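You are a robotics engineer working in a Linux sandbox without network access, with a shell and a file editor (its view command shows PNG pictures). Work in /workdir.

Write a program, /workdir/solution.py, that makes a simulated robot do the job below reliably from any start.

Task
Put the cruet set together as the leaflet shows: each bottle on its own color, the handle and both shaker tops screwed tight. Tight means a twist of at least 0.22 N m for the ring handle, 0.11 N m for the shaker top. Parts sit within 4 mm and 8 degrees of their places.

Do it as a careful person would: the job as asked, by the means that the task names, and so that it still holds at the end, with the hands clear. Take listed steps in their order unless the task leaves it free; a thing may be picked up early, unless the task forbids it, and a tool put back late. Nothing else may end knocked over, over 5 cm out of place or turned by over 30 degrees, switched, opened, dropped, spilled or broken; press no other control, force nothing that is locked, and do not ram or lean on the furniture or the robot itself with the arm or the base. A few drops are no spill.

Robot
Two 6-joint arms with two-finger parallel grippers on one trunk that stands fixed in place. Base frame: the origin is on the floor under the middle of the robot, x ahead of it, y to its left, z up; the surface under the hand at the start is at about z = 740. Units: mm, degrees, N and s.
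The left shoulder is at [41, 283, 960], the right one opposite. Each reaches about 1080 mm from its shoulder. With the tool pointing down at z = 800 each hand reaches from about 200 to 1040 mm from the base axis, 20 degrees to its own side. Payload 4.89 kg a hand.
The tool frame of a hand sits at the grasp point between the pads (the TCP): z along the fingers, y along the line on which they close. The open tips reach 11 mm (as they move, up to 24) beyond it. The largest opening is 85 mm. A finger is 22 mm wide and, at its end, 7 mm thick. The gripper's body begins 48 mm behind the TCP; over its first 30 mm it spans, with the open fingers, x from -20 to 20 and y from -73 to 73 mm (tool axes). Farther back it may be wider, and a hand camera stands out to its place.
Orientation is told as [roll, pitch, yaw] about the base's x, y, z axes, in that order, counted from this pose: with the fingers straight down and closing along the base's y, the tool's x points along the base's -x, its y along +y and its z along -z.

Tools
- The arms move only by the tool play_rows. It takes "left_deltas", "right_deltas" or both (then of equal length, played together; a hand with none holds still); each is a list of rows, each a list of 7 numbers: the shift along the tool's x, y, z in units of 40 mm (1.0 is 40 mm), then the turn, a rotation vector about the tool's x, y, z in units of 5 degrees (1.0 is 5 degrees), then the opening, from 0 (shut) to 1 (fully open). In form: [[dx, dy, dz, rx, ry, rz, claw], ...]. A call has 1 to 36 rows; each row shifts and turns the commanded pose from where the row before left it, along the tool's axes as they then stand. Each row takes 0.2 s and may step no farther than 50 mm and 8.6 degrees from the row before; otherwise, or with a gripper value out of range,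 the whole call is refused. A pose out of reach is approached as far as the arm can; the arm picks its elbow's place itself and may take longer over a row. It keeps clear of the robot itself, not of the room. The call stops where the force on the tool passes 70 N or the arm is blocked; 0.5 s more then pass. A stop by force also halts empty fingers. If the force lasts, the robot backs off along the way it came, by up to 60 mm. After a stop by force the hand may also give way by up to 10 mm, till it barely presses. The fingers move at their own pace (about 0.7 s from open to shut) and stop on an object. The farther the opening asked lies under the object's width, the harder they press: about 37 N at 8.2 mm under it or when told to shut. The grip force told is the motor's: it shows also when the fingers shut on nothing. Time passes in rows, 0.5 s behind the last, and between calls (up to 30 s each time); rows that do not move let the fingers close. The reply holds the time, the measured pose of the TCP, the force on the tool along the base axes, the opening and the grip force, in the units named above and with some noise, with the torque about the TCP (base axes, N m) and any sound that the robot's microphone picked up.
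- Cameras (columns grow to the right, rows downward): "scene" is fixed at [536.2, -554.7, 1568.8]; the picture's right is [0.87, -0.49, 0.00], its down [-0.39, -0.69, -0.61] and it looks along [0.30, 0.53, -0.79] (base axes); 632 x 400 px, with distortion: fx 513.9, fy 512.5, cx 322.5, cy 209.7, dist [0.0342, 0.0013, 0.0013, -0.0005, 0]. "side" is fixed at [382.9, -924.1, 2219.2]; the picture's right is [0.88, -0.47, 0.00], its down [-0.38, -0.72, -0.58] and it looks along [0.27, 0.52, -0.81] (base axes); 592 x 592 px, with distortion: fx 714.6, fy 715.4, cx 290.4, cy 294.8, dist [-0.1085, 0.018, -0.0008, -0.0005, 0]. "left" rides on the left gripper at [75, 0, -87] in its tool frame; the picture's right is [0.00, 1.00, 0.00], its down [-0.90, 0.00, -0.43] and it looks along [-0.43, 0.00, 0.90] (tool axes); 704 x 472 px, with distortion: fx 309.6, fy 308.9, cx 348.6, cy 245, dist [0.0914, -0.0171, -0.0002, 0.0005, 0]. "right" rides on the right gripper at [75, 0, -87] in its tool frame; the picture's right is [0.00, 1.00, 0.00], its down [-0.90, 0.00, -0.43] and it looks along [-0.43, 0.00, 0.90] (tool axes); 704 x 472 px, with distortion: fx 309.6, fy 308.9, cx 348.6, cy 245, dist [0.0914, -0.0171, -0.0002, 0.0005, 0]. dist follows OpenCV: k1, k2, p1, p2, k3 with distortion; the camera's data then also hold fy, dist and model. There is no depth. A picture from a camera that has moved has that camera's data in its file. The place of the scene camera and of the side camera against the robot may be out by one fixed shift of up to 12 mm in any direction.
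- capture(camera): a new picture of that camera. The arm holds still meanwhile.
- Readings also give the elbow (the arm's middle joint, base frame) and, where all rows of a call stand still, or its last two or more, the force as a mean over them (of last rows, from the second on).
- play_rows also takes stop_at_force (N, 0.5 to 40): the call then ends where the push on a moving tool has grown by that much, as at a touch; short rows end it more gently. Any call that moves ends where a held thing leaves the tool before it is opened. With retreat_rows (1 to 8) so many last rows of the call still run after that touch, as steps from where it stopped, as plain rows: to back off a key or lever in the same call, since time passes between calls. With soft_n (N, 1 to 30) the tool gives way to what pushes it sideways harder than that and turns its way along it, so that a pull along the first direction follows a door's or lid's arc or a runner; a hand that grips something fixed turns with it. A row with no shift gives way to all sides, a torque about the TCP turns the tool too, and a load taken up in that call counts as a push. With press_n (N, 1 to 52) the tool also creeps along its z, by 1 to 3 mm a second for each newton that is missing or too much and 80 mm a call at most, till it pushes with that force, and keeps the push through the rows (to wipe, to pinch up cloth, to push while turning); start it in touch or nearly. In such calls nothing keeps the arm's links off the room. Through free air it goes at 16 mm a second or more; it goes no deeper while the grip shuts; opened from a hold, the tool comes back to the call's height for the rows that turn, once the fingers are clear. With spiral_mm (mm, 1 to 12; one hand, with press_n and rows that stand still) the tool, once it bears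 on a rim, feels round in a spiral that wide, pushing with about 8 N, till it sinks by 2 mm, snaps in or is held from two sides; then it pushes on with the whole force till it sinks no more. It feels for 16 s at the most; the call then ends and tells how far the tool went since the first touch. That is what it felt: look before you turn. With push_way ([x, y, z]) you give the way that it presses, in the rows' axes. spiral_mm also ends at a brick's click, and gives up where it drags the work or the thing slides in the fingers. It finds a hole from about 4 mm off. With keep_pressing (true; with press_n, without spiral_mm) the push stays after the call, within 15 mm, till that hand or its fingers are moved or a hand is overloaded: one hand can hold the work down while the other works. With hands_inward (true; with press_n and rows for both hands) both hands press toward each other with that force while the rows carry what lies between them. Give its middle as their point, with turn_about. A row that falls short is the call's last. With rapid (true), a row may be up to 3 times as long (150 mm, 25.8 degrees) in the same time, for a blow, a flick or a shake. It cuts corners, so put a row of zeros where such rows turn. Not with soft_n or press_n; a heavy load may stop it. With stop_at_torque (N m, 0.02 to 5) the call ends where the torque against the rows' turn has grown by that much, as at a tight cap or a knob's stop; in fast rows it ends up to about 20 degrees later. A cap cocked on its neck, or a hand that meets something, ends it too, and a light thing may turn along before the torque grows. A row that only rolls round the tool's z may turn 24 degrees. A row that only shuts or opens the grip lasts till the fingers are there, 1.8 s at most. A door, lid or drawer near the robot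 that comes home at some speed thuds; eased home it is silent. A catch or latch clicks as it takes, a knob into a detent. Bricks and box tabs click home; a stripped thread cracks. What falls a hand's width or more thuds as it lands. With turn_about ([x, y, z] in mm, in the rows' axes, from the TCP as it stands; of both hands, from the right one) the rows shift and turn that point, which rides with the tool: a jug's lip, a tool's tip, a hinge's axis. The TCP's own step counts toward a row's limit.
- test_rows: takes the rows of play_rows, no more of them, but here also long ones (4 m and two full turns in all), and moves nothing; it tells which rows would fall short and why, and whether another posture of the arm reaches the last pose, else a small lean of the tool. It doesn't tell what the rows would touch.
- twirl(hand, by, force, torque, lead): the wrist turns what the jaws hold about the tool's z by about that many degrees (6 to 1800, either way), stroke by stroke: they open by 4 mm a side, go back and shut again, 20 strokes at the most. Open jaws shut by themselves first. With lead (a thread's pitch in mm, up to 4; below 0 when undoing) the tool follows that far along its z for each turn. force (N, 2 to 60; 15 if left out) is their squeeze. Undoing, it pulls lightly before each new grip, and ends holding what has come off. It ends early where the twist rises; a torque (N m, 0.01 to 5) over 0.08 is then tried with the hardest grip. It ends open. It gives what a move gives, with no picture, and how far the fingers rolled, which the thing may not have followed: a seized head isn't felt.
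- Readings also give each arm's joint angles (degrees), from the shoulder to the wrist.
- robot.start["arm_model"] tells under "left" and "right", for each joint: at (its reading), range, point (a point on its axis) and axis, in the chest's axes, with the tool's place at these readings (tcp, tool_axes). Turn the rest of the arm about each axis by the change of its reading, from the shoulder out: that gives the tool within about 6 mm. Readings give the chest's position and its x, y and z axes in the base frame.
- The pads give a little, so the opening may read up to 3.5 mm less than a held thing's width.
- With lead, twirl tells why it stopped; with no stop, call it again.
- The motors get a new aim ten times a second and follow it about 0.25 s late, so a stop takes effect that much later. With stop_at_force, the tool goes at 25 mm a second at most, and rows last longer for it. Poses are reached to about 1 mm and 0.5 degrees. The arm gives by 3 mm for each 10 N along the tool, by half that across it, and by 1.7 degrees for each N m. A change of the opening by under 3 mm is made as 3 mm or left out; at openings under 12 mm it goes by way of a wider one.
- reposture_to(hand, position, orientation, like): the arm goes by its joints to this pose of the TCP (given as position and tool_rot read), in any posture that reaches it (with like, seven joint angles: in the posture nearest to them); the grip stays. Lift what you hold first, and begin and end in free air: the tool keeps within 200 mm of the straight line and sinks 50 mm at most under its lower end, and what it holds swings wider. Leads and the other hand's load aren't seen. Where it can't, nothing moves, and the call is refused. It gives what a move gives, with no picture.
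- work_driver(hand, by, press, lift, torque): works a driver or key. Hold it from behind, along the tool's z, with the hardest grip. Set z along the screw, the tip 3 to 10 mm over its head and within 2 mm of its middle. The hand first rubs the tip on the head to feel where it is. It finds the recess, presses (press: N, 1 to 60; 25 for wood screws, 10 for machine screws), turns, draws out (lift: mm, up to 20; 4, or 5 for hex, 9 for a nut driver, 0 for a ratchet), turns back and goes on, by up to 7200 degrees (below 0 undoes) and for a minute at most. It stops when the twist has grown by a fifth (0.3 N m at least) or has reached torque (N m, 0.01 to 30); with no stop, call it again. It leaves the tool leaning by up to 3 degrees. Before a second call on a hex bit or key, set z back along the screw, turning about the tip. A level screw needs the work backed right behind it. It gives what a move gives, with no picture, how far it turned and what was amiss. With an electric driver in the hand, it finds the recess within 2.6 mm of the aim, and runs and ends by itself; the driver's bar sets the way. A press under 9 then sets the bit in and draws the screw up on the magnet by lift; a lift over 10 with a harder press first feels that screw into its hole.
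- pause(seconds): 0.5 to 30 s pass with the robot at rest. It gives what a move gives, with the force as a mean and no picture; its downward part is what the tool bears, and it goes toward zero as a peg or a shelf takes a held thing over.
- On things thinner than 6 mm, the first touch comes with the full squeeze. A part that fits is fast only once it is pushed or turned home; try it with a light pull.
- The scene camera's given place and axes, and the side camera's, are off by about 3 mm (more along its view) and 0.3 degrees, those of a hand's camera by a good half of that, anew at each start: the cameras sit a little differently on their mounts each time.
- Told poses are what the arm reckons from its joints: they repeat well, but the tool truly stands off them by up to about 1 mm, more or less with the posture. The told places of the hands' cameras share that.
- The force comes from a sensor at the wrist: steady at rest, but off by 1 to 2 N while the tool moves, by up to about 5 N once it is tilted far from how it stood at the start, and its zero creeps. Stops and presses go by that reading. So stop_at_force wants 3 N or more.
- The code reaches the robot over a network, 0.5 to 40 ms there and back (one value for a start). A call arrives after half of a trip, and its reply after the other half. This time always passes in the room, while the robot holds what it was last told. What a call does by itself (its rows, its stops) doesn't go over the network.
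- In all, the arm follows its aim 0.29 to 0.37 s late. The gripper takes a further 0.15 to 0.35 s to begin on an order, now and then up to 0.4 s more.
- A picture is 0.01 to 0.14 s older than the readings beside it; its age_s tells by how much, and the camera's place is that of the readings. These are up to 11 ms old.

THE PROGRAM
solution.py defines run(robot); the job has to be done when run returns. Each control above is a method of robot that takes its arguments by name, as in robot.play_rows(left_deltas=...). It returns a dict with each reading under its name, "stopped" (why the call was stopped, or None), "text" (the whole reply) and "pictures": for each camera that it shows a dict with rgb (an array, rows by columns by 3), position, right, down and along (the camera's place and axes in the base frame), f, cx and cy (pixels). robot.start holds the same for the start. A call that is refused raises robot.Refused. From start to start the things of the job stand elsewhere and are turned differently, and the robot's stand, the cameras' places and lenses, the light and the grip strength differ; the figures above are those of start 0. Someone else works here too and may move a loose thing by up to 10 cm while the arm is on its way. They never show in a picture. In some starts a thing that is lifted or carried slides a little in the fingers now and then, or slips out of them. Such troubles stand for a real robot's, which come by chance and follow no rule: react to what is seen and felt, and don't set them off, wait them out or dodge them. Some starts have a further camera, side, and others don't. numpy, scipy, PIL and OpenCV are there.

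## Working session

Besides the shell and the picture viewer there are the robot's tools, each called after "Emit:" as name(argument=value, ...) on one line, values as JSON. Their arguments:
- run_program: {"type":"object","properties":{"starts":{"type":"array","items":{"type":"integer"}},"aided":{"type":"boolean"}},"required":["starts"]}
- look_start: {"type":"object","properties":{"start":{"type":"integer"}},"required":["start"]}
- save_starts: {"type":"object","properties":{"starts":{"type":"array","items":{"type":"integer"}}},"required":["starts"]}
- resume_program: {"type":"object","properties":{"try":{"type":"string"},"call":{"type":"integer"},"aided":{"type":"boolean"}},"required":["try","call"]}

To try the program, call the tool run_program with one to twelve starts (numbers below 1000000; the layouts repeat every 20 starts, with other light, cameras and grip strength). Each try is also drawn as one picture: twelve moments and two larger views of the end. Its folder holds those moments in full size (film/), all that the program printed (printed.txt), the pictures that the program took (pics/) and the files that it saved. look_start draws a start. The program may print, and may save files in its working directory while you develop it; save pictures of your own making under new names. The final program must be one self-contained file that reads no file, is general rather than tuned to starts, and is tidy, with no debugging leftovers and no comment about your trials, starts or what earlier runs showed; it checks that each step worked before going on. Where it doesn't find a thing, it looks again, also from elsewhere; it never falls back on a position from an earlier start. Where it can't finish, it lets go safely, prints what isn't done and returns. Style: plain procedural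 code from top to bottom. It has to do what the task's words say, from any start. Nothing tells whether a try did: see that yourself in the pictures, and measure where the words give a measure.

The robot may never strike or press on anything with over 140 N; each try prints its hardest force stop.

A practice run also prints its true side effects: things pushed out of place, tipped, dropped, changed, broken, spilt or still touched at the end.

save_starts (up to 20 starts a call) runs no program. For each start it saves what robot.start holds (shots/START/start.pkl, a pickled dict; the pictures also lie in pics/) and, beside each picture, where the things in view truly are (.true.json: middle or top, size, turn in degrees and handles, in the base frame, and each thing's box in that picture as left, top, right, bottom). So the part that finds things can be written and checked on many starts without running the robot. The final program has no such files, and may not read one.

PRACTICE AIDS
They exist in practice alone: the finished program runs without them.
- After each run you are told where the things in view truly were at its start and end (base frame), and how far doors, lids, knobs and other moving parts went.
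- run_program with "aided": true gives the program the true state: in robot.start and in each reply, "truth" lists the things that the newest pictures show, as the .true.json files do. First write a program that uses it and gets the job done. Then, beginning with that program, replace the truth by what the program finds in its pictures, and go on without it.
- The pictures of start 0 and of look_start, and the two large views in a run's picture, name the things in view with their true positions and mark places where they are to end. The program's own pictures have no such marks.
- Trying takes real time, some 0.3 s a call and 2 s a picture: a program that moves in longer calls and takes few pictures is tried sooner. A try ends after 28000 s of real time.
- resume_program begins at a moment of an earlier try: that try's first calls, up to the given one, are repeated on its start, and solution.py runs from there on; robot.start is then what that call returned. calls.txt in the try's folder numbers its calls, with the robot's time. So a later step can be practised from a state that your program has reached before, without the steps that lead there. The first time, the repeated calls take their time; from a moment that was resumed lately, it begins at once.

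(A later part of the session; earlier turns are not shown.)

```bash
cd /workdir; ls; ls src dev runs; wc -l src/*; cat src/a_shapes.py
```

```text
dev
pics
runs
shots
solution.py
src
start0
dev:
dims.json
dims.py
explore1.py
explore10.py
explore2.py
explore3.py
explore4.py
explore5.py
explore6.py
explore7.py
explore8.py
explore9.py
lib0.py
lib1.py
m1.png
m2.png
mont.py
plantest.py
viz.py
vt.py

runs:
002_start0
003_start0
004_start0
005_start0
006_start0
007_start0
008_start0
009_start0
010_start0
011_start0
012_start0
013_start1
013_start12
013_start19
013_start4
014_start0
015_start1
015_start10
015_start11
015_start12
015_start2
015_start3
015_start4
015_start5
015_start6
015_start7
015_start8
015_start9

src:
a_shapes.py
b_motion.py
c1_fit.py
d_handling.py
e_steps.py
x_aided.py
  195 src/a_shapes.py
  212 src/b_motion.py
  147 src/c1_fit.py
  188 src/d_handling.py
  171 src/e_steps.py
   86 src/x_aided.py
  999 total
"""Assemble the cruet set: base, frame, ring handle, bottles, shaker tops, stoppers.

Lengths are mm, angles degrees, forces N, twists N m. A pose is a 4 x 4 matrix.
A part's own frame has its origin in the middle of its foot and z along its axis.
"""
import math

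import cv2
import numpy as np
from scipy import ndimage
from scipy.spatial import cKDTree
from scipy.spatial.transform import Rotation

TABLE = 740.0
HANDS = {"left": 1, "right": -1}
BOTTLES = ("pepper", "salt", "vinegar", "oil")
PARTS = ("base", "frame", "handle") + BOTTLES + ("top1", "top2", "stopper1", "stopper2")
POCKETS = {"pepper": (34, -34), "salt": (-34, -34), "vinegar": (34, 34), "oil": (-34, 34)}
COLOURS = {"pepper": "blue", "salt": "white", "vinegar": "red", "oil": "green"}
HEIGHTS = {"pepper": 78, "salt": 78, "vinegar": 100, "oil": 100}
POCKET_FLOOR, FRAME_SEAT, POST_TOP, HANDLE_SEAT, PIN_TOP, CORK = 12, 50, 67, 71, 84, 14

link = {}      # the robot and its latest reading
aim = {}       # hand -> commanded pose of its tool
claw = {}      # hand -> commanded opening
place = {}     # thing -> its pose as last seen
fitted = []    # parts that sit in the stand


# ---------------------------------------------------------------- poses

def shift(x, y, z):
    pose = np.eye(4)
    pose[:3, 3] = x, y, z
    return pose


def turn(x, y, z):
    pose = np.eye(4)
    pose[:3, :3] = Rotation.from_rotvec([x, y, z], degrees=True).as_matrix()
    return pose


def inverse(pose):
    return np.linalg.inv(pose)


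def apply(pose, points):
    return points @ pose[:3, :3].T + pose[:3, 3]


def unit(v):
    return v / np.maximum(np.linalg.norm(v, axis=-1, keepdims=True), 1e-9)


def turn_of(pose):
    return Rotation.from_matrix(pose[:3, :3]).as_rotvec(degrees=True)


def gap(a, b):
    return np.linalg.norm(a[:3, 3] - b[:3, 3])


def angle(a, b):
    return np.linalg.norm(turn_of(inverse(a) @ b))


def lean(pose):
    return math.degrees(math.acos(np.clip(pose[2, 2], -1, 1)))


def kind_of(name):
    return name.rstrip("12")


# ---------------------------------------------------------------- shapes of the parts
# A shape is a list of skins. A skin is a series of closed outlines, from the
# underside round the outside to the top, with a colour for each band between them.

def circle(radius, z, apart=0.0):
    """A circle, or with its quarters set apart, a square with round corners."""
    a = (np.arange(24) + 0.5) * np.pi / 12
    ways = np.c_[np.cos(a), np.sin(a)]
    return np.c_[1.005 * radius * ways + apart * np.sign(ways), np.full(24, z)]


def oblong(half, z, cut=0.01, at=(0, 0)):
    x, y = np.broadcast_to(half, 2)
    side = np.array([(x, cut - y), (x, y - cut), (x - cut, y), (cut - x, y)])
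    return np.c_[np.r_[side, -side] + at, np.full(8, z)]


def skin(outlines, colours):
    return np.array(outlines), [colours] * (len(outlines) - 1) if isinstance(colours, str) else colours


def turned(profile, colours):
    return skin([circle(r + 0.01, z) for r, z in profile], colours)


def base_shape():
    skins = [skin([oblong(68, 0, 15), oblong(70, 0, 16), oblong(70, 17, 16), oblong(54, 17, 1)], "steel"),
             turned([(15, 17), (13, 17), (7.5, 26), (7.5, 44), (12, 46), (12, 50), (0, 50)], "steel"),
             skin([oblong(5, 50), oblong(5, POST_TOP), oblong(0.1, POST_TOP)], "steel"),
             turned([(2.7, POST_TOP), (2.7, PIN_TOP), (0, PIN_TOP)], "steel")]
    for name, at in POCKETS.items():
        skins.append(skin([oblong(half, z, at=at) for half, z in ((34, 17), (19.4, 17), (19.4, 12), (17, 12), (0.1, 12))],
                          ["steel"] * 3 + [COLOURS[name]]))
    return skins


def frame_shape():
    skins = [skin([oblong(62, 0, 11), oblong(63.9, 0, 12), oblong(63.9, 4, 12), oblong(54, 4, 1)], "steel"),
             turned([(12.2, 4), (12.2, 21), (8, 21)], "steel"),
             skin([oblong(8, 21), oblong(5.6, 21), oblong(5.6, 0)], ["steel", "dark"])]
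    for at in POCKETS.values():
        skins.append(skin([oblong(28.5, 4, at=28.5 * np.sign(at)), oblong(19.6, 4, at=at),
                           oblong(19.6, 0, at=at), oblong(21, 0, at=at)], "steel"))
    return skins


def handle_shape():
    ring = [apply(shift(0, 0, 62.2) @ turn(90, 0, 0), circle(16.5 + 3.8 * math.cos(a), 3.8 * math.sin(a)))
            for a in np.arange(-6, 8) * np.pi / 6]
    return [turned([(0, 0), (3.2, 0), (12, 0), (12, 16.3), (5.2, 22.3), (5.2, 45)], ["dark"] + ["steel"] * 4),
            skin(ring, "steel")]


def bottle_shape(name):
    top, colour = HEIGHTS[name], COLOURS[name]
    shoulder = 65.7 if top < 90 else 81.3
    neck = [(10.7, shoulder), (10.7, 76.6), (9.7, top), (8, top)] if top < 90 else [(10.5, shoulder), (10.5, top), (5.8, top)]
    body = [circle(2.2 * math.cos(a) + 0.01, (2.2 if k < 4 else shoulder - 2.2) + 2.2 * math.sin(a), 15.6)
            for k, a in enumerate(np.radians([-90, -60, -30, 0, 0, 30, 60, 90]))]
    return [skin([circle(0, 0)] + body + [circle(0, shoulder)], colour),
            turned(neck + [(0, top)], [colour] * (len(neck) - 1) + ["dark"])]


SHAPES = {
    "base": base_shape(),
    "frame": frame_shape(),
    "handle": handle_shape(),
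    **{name: bottle_shape(name) for name in BOTTLES},
    "top": [turned([(0, 0), (11.5, 0), (14.4, 0), (14.4, 16.3), (9.1, 22), (0, 22)], "steel")],
    "stopper": [turned([(0, 0), (5.2, 0), (5.2, CORK), (10.3, CORK), (10.3, 17.5), (5, 21.5), (10.35, 25.2),
                        (10.35, 36.2), (6, 39.6), (3, 40.9), (0, 41.2)], ["wood"] * 2 + ["steel"] * 8)],
    "holder": [skin([oblong((45, 22), 0), oblong((45, 22), 22), oblong(0.1, 22)], "wood")],
}


def make_model(skins):
    """Triangles, surface points with their normals and colours, and edges of a shape."""
    triangles, surface, edges = [], [], []
    for outlines, colours in skins:
        after = np.roll(outlines, -1, axis=1)
        normals = unit(np.cross(after[1:] - outlines[:-1], outlines[1:] - after[:-1]))
        for j, colour in enumerate(colours):
            for i in range(outlines.shape[1]):
                a, b, c, d = outlines[j, i], after[j, i], after[j + 1, i], outlines[j + 1, i]
                wide = max(np.linalg.norm(b - a), np.linalg.norm(c - d))
                edges.append((a, d, normals[j, i], normals[j, i - 1], False))
                if wide < 0.1:
                    continue
                triangles += [(a, b, c), (a, c, d)]
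                if j:
                    edges.append((a, b, normals[j, i], normals[j - 1, i], colour != colours[j - 1]))
                for v in spread(np.linalg.norm(d - a), 4):
                    p, q = a + v * (d - a), b + v * (c - b)
                    surface += [(p + u * (q - p), normals[j, i], colour) for u in spread(np.linalg.norm(q - p), 4)]
    marks = [(a + u * (b - a), unit(b - a), m, n, painted or m @ n < 0.83, length / len(spread(length, 2.5)))
             for a, b, m, n, painted in edges for length in [np.linalg.norm(b - a)] if length > 0.5
             for u in spread(length, 2.5) if painted or m @ n < 0.9999]
    model = dict(zip(("points", "normals", "colours"), map(np.array, zip(*surface))))
    model.update(zip(("edge", "along", "left", "right", "sharp", "length"), map(np.array, zip(*marks))))
    model["triangles"] = np.array(triangles)
    cloud = np.r_[model["points"], model["edge"][model["sharp"]]]
    model["cloud"] = cloud[np.unique(np.round(cloud / 3.5), axis=0, return_index=True)[1]]
    return model


def spread(length, spacing):
    count = max(1, round(length / spacing))
    return (np.arange(count) + 0.5) / count


MODELS = {kind: make_model(skins) for kind, skins in SHAPES.items()}


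def cloud_of(name, pose):
    return apply(pose, MODELS[kind_of(name)]["cloud"])


def obstacles(*but):
    return np.vstack([[[0, 0, 0]]] + [cloud_of(name, pose) for name, pose in place.items() if name not in but])
```

```bash
cd /workdir; cat src/b_motion.py src/c1_fit.py
```

```text
# ---------------------------------------------------------------- the arms

UPPER_ARM, FOREARM, WRIST_ASIDE, WRIST_LINK, WRIST_TO_TCP = 425, 392, 134, 100, 242
DOWN = np.diag([-1.0, 1.0, -1.0, 1.0])


def shoulder_of(hand):
    return np.array([60.0, 420.0 * HANDS[hand], 960.0])


def wrist_of(hand, position, axis):
    """The wrist's middle, the normal of the arm's plane and the way of the wrist's link."""
    wrist = position - WRIST_TO_TCP * axis
    x, y, _ = wrist - shoulder_of(hand)
    heading = math.atan2(y, x) + math.asin(HANDS[hand] * WRIST_ASIDE / max(math.hypot(x, y), WRIST_ASIDE))
    normal = np.array([-math.sin(heading), math.cos(heading), 0])
    return wrist, normal, unit(np.cross(axis, normal))


def spin_of(hand, tool):
    """How far the last joint is turned in this pose."""
    _, _, way = wrist_of(hand, tool[:3, 3], tool[:3, 2])
    return math.degrees(math.atan2(way @ -tool[:3, 1], way @ -tool[:3, 0]))


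def tool_pose(hand, position, axis, spin):
    _, _, way = wrist_of(hand, position, axis)
    pose = shift(*position)
    pose[:3, :3] = np.c_[-way, np.cross(way, axis), axis]
    return pose @ turn(0, 0, -spin)


def arm_points(hand, tool):
    """Wrist, wrist link's end, forearm's end and elbow; None where the pose is out of reach."""
    wrist, normal, way = wrist_of(hand, tool[:3, 3], tool[:3, 2])
    knee = wrist - WRIST_LINK * way
    end = knee + HANDS[hand] * WRIST_ASIDE * normal
    span = end - shoulder_of(hand)
    length = np.linalg.norm(span)
    if not 260 < length < UPPER_ARM + FOREARM - 14 or abs(spin_of(hand, tool)) > 169:
        return None
    ahead = (length ** 2 + UPPER_ARM ** 2 - FOREARM ** 2) / (2 * length)
    up = math.sqrt(UPPER_ARM ** 2 - ahead ** 2)
    return wrist, knee, end, shoulder_of(hand) + (ahead * span + up * np.cross(span, normal)) / length


def reachable(hand, *tools):
    return all(arm_points(hand, tool) is not None for tool in tools)


def tip_reach(width):
    """How far the finger tips stand beyond the TCP at this opening."""
    return math.sqrt(57.15 ** 2 - (width / 2 - 5.1) ** 2) - 32.85


def gripper_boxes(width):
    """Lower and upper corners of the boxes that make up the gripper's half on the +y side."""
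    y, z = width / 2, tip_reach(width)
    return np.array([[(-11, y, z - 38), (11, y + 7, z)],
                     [(-11, y, z - 46), (11, y + 13, z - 6)],
                     [(-14, y + 3, z - 60), (14, y + 22, z - 30)],
                     [(-14, y + 3, z - 64), (14, y + 31, z - 39)],
                     [(-20, 0, -100), (20, max(61, y + 31), -40)],
                     [(-40, 0, -200), (40, 43, -78)],
                     [(30, 0, -124), (88, 25, -80)],
                     [(88, 0, -124), (101, 25, -98)],
                     [(-57, 0, -126), (-30, 19, -83)]])


def table_room(tool, width):
    low, high = gripper_boxes(width).transpose(1, 0, 2)
    up = tool[2, :3] * [1, -np.sign(tool[2, 1]), 1]
    heights = tool[2, 3] - TABLE + np.minimum(low * up, high * up).sum(axis=1)
    return min(heights[:2].min(), heights[2:].min() - 8)


def room(hand, tool, width, points):
    """The least distance of gripper and forearm from the points."""
    local = apply(inverse(tool), points)
    local[:, 1] = np.abs(local[:, 1])
    local = local[(np.abs(local[:, 0]) < 140) & (local[:, 1] < 115) & (local[:, 2] < 65)]
    least = 40.0
    for low, high in gripper_boxes(width):
        beyond = np.maximum(np.maximum(low - local, local - high), 0)
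        least = min(least, np.sqrt((beyond ** 2).sum(axis=1).min(initial=1e4)))
    joints = [tool[:3, 3] - 150 * tool[:3, 2], *(arm_points(hand, tool) or ())]
    for a, b in zip(joints, joints[1:]):
        if min(a[2], b[2]) < points[:, 2].max() + 110:
            share = np.clip((points - a) @ (b - a) / ((b - a) @ (b - a)), 0, 1)
            least = min(least, np.linalg.norm(points - a - share[:, None] * (b - a), axis=1).min() - 68,
                        min(a[2], b[2]) - TABLE - 68)
    return least


# ---------------------------------------------------------------- moving

def reading(hand, what):
    return link["reading"][f"{hand}_{what}"]


def measured(hand):
    pose = shift(*reading(hand, "position"))
    pose[:3, :3] = Rotation.from_euler("xyz", reading(hand, "tool_rot"), degrees=True).as_matrix()
    return pose @ DOWN


def play(hand, poses, **options):
    """Lead the tool through these poses, a row each. Returns why it was stopped, or None."""
    for first in range(0, len(poses), 36):
        rows = []
        for pose in poses[first:first + 36]:
            step = inverse(aim[hand]) @ pose
            rows.append([float(v) for v in (*step[:3, 3] / 40, *turn_of(step) / 5, claw[hand] / 85)])
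            aim[hand] = pose
        link["reading"] = link["robot"].play_rows(**{f"{hand}_deltas": rows}, **options)
        stopped = link["reading"]["stopped"]
        if stopped or "press_n" in options:
            aim[hand] = measured(hand)
        if stopped:
            return stopped
    return None


def blend(hand, a, b, share):
    """A pose between a and b; the last joint turns evenly, so it never winds past its end."""
    position, axis = ((1 - share) * a[:3, k] + share * b[:3, k] for k in (3, 2))
    if angle(a, b) < 20:
        pose = a @ turn(*share * turn_of(inverse(a) @ b))
        pose[:3, 3] = position
        return pose
    return tool_pose(hand, position, unit(axis), (1 - share) * spin_of(hand, a) + share * spin_of(hand, b))


def leg(hand, a, b, stride):
    count = max(1, math.ceil(gap(a, b) / stride), math.ceil(angle(a, b) / 8))
    while True:
        poses = [a] + [blend(hand, a, b, (i + 1) / count) for i in range(count)]
        if max(map(angle, poses, poses[1:])) < 8.2:
            return poses[1:]
        count += 1 + count // 4


def move(hand, *goals, stride=40, **options):
    stops = [aim[hand], *goals]
    return play(hand, [pose for a, b in zip(stops, goals) for pose in leg(hand, a, b, stride)], **options)


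def rise(hand, height, stride=20, **options):
    return move(hand, shift(0, 0, height) @ aim[hand], stride=stride, **options)


def settle(hand, goal):
    """Go to a pose in free air and take out what the readings show to be left over."""
    stopped = move(hand, goal, stride=15)
    for _ in range(3):
        if stopped or (gap(measured(hand), goal) < 0.3 and angle(measured(hand), goal) < 0.3):
            break
        aim[hand] = measured(hand)
        stopped = move(hand, goal)
    return stopped


def jaws(hand, width):
    claw[hand] = float(np.clip(width, 0, 85))
    play(hand, [aim[hand]])
    return reading(hand, "gripper_width")


def raised(hand, tool, level):
    """The pose brought up to this level, and in toward the shoulder as far as the reach asks."""
    high = shift(0, 0, max(0, level - tool[2, 3])) @ tool
    position, spin = high[:3, 3].copy(), np.clip(spin_of(hand, tool), -165, 165)
    for _ in range(30):
        if reachable(hand, high):
            break
        position += 8 * unit((shoulder_of(hand) - position) * [1, 1, 0])
        high = tool_pose(hand, position, tool[:3, 2], spin)
    return high


def travel(hand, goal, load=None):
    """Go up, across and down to a pose, high enough to clear all things. load: (part, its pose in the hand)."""
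    points = obstacles(*(load or ())[:1])
    tree, width = cKDTree(points), reading(hand, "gripper_width")

    def clear(tool):
        if load:
            cloud = cloud_of(load[0], tool @ load[1])[::3]
            if cloud[:, 2].min() < TABLE + 18 or tree.query(cloud, distance_upper_bound=20)[0].min() < 20:
                return False
        return room(hand, tool, max(width, claw[hand]), points) > 18

    start = aim[hand]
    lowest = max(min(start[2, 3], goal[2, 3]), 0 if load else TABLE + 150)
    for level in np.arange(lowest, TABLE + 340, 15).tolist() or [lowest]:
        over = raised(hand, start, level), raised(hand, goal, level)
        if all(map(clear, [over[0]] + leg(hand, *over, 20))):
            break
    return move(hand, *over, goal, stride=25 if load else 45)


def park(hand):
    spot = shift(420, 520 * HANDS[hand], 1020) @ DOWN
    if gap(aim[hand], spot) > 20:
        travel(hand, spot)


def use(hand):
    """Make room for this hand by parking the other one."""
    park("left" if hand == "right" else "right")


# ---------------------------------------------------------------- fitting shapes to pictures

mount = {hand: np.eye(4) for hand in HANDS}     # correction to the told place of each hand's camera
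BOX_FACES = [(0, 1, 3), (0, 3, 2), (4, 6, 7), (4, 7, 5), (0, 4, 5), (0, 5, 1),
             (2, 3, 7), (2, 7, 6), (0, 2, 6), (0, 6, 4), (1, 5, 7), (1, 7, 3)]


def make_view(hand, picture):
    """A picture freed of distortion, with its camera and the fingers that stand in it."""
    lens = np.array([[picture["f"], 0, picture["cx"] - 0.5], [0, picture["fy"], picture["cy"] - 0.5], [0, 0, 1]])
    rgb = np.asarray(picture["rgb"], np.float32)
    maps = cv2.initUndistortRectifyMap(lens, np.array(picture["dist"]), None, lens, rgb.shape[1::-1], cv2.CV_32FC1)
    camera = shift(*picture["position"])
    camera[:3, :3] = Rotation.from_matrix(np.c_[picture["right"], picture["down"], picture["along"]]).as_matrix()
    tool, boxes = measured(hand), gripper_boxes(reading(hand, "gripper_width"))[:5] + [[-1, 0, -1], [1, 1, 1]]
    corners = [np.array([(x, side * y, z) for x in box[:, 0] for y in box[:, 1] for z in np.maximum(box[:, 2], -62)])
               for box in boxes for side in (1, -1)]
    return {"hand": hand, "rgb": cv2.remap(rgb, *maps, cv2.INTER_CUBIC), "lens": lens, "told": camera, "tool": tool,
            "inside": cv2.erode(cv2.remap(np.ones(rgb.shape[:2], np.uint8), *maps, cv2.INTER_NEAREST),
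                                np.ones((5, 5), np.uint8), borderValue=0),
            "fingers": apply(tool, np.vstack([box[np.array(BOX_FACES)] for box in corners]))}


def snap(hand):
    return make_view(hand, link["robot"].capture(camera=hand)["pictures"][hand])


def camera_of(view):
    return view["told"] @ mount[view["hand"]]


def project(view, camera, points):
    rays = apply(inverse(camera), points) @ view["lens"].T
    return rays[..., :2] / np.maximum(rays[..., 2:], 5)


def sample(image, pixels):
    flat = np.clip(pixels, -50, 2000).astype(np.float32).reshape(len(pixels), -1, 2)
    values = cv2.remap(image, flat, None, cv2.INTER_LINEAR)
    return values.reshape(pixels.shape[:-1] + image.shape[2:])


def in_sight(view, name, pose, points):
    """Which of these points of a part are neither hidden by anything nor out of the picture."""
    camera = camera_of(view)
    eye, rays = camera[:3, 3], unit(points - camera[:3, 3])
    solids = [view["fingers"]]
    for other, at in {**place, name: pose}.items():
        middle = at[:3, 3] - eye
        if np.linalg.norm(np.cross(rays[::8], middle), axis=1).min() < 110:
            solids.append(apply(at, MODELS[kind_of(other)]["triangles"]))
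    corners = np.vstack(solids) - eye
    a, b, c = corners.transpose(1, 0, 2)
    size = np.einsum("ij,ij->i", a, np.cross(b, c))
    duals = (np.array([np.cross(b, c), np.cross(c, a), np.cross(a, b)]) / (size[:, None] + 1e-9))[:, abs(size) > 1]
    shares = duals.astype(np.float32) @ (points - eye - 1.5 * rays).T.astype(np.float32)
    hidden = ((shares.min(axis=0) > 0) & (shares.sum(axis=0) > 1)).any(axis=0)
    return ~hidden & (sample(view["inside"], project(view, camera, points)) > 0)


def outline_of(view, name, pose):
    """The edge points of a part that this view should show, with their normals in the picture and weights."""
    model, camera = MODELS[kind_of(name)], camera_of(view)
    toward = unit(apply(inverse(pose), camera[:3, 3]) - model["edge"])
    left, right = ((toward * model[side]).sum(axis=1) for side in ("left", "right"))
    shown = np.flatnonzero((left * right < 0) | (model["sharp"] & (np.maximum(left, right) > 0.05)))
    shown = shown[in_sight(view, name, pose, apply(pose, model["edge"][shown]))]
    points = model["edge"][shown]
    along = (project(view, camera, apply(pose, points + 0.5 * model["along"][shown]))
             - project(view, camera, apply(pose, points - 0.5 * model["along"][shown])))
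    weights = np.minimum(np.linalg.norm(along, axis=1) * model["length"][shown] / 4, 1)
    return points, unit(along) @ np.array([[0, 1], [-1, 0]]), weights


def edge_peaks(view, pixels, normals, steps):
    """Along each normal: how strong an edge lies at each step, and just where."""
    if "slopes" not in view:
        smooth = cv2.GaussianBlur(view["rgb"], (0, 0), 0.6)
        view["slopes"] = [cv2.Scharr(smooth, -1, dx, 1 - dx) / 32 for dx in (1, 0)]
    spots = pixels[:, None] + steps[:, None] * normals[:, None]
    gx, gy = (sample(slope, spots) for slope in view["slopes"])
    nx, ny = normals[:, 0, None, None], normals[:, 1, None, None]
    across, aslant = np.linalg.norm(gx * nx + gy * ny, axis=2), np.linalg.norm(gx * ny - gy * nx, axis=2)
    before, after = np.roll(across, 1, axis=1), np.roll(across, -1, axis=1)
    peak = (across > before) & (across >= after)
    peak[:, [0, -1]] = False
    strength = peak * across ** 2 / (across ** 2 + 4 * aslant ** 2 + 9 ** 2)
    return strength, steps + 0.5 * (before - after) / np.minimum(before + after - 2 * across, -1e-6)


def fit_edges(views, name, poses_at, spreads, widths=(2.0, 1.0, 0.7)):
    """Find the numbers (of these spreads round zero) for which poses_at(numbers, view), the poses of
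    part and camera, lays the part's edges on those in the pictures. Returns them and the share that match."""
    spreads = np.array(spreads, float)
    numbers = np.zeros(len(spreads))
    for round_, width in enumerate(widths):
        slopes, weights, strengths, offsets = [], [], [], []
        steps = np.arange(-24, 25.0) if round_ == 0 else np.arange(-6, 7.0)
        for view in views:
            points, normals, weight = outline_of(view, name, poses_at(numbers, view)[0])
            if len(points):
                pixels = [project(view, camera, apply(pose, points)) for pose, camera in
                          (poses_at(numbers + 0.01 * d, view) for d in np.r_[[0 * spreads], np.diag(spreads)])]
                slopes.append((100 * (np.array(pixels[1:]) - pixels[0]) * normals).sum(axis=2).T)
                strength, offset = edge_peaks(view, pixels[0], normals, steps)
                weights.append(weight), strengths.append(strength), offsets.append(offset)
        if sum(map(len, weights)) < 8:
            return numbers, 0.0
        slope, weight, strength, offset = map(np.concatenate, (slopes, weights, strengths, offsets))
        starts = np.zeros((1, len(spreads)))
        if round_ == 0:
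            table = np.max([np.roll(strength, k, axis=1) * math.exp(-0.5 * (k / width) ** 2)
                            for k in range(-4, 5)], axis=0) * weight[:, None]
            tries = np.r_[starts, np.random.default_rng(0).normal(size=(3000, len(spreads)))]
            cells = np.clip(np.rint(tries @ slope.T) + 24, 0, 48).astype(int)
            starts = tries[np.argsort(-table[np.arange(len(table)), cells].sum(axis=1))[:8]]
        results = []
        for change in starts:
            for blur in (width, width, 0.8 * width, 0.7 * width, 0.7 * width):
                miss = offset - (slope @ change)[:, None]
                match = strength * np.exp(-0.5 * (miss / blur) ** 2)
                best = np.arange(len(match)), match.argmax(axis=1)
                trust = weight * match[best]
                whole = numbers / spreads + change
                change = change + np.linalg.solve(slope.T @ (slope * trust[:, None]) + 2 * np.eye(len(spreads)),
                                                  slope.T @ (trust * miss[best]) - 2 * whole)
            results.append((trust.sum() - 0.5 * whole @ whole, trust.sum() / weight.sum(), change))
        _, share, change = max(results, key=lambda result: result[0])
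        numbers = numbers + change * spreads
    return numbers, share


def refine(views, name, pose, spreads, axes=None):
    """Fit a part's pose. spreads: how unsure it is in shift and turn, along and about these axes."""
    axes = shift(*apply(pose, MODELS[kind_of(name)]["cloud"].mean(axis=0))) if axes is None else axes
    free = np.flatnonzero(spreads)

    def moved(numbers):
        change = np.zeros(6)
        change[free] = numbers
        return axes @ shift(*change[:3]) @ turn(*change[3:]) @ inverse(axes) @ pose

    numbers, share = fit_edges(views, name, lambda numbers, view: (moved(numbers), camera_of(view)),
                               np.array(spreads)[free])
    return moved(numbers), share
```

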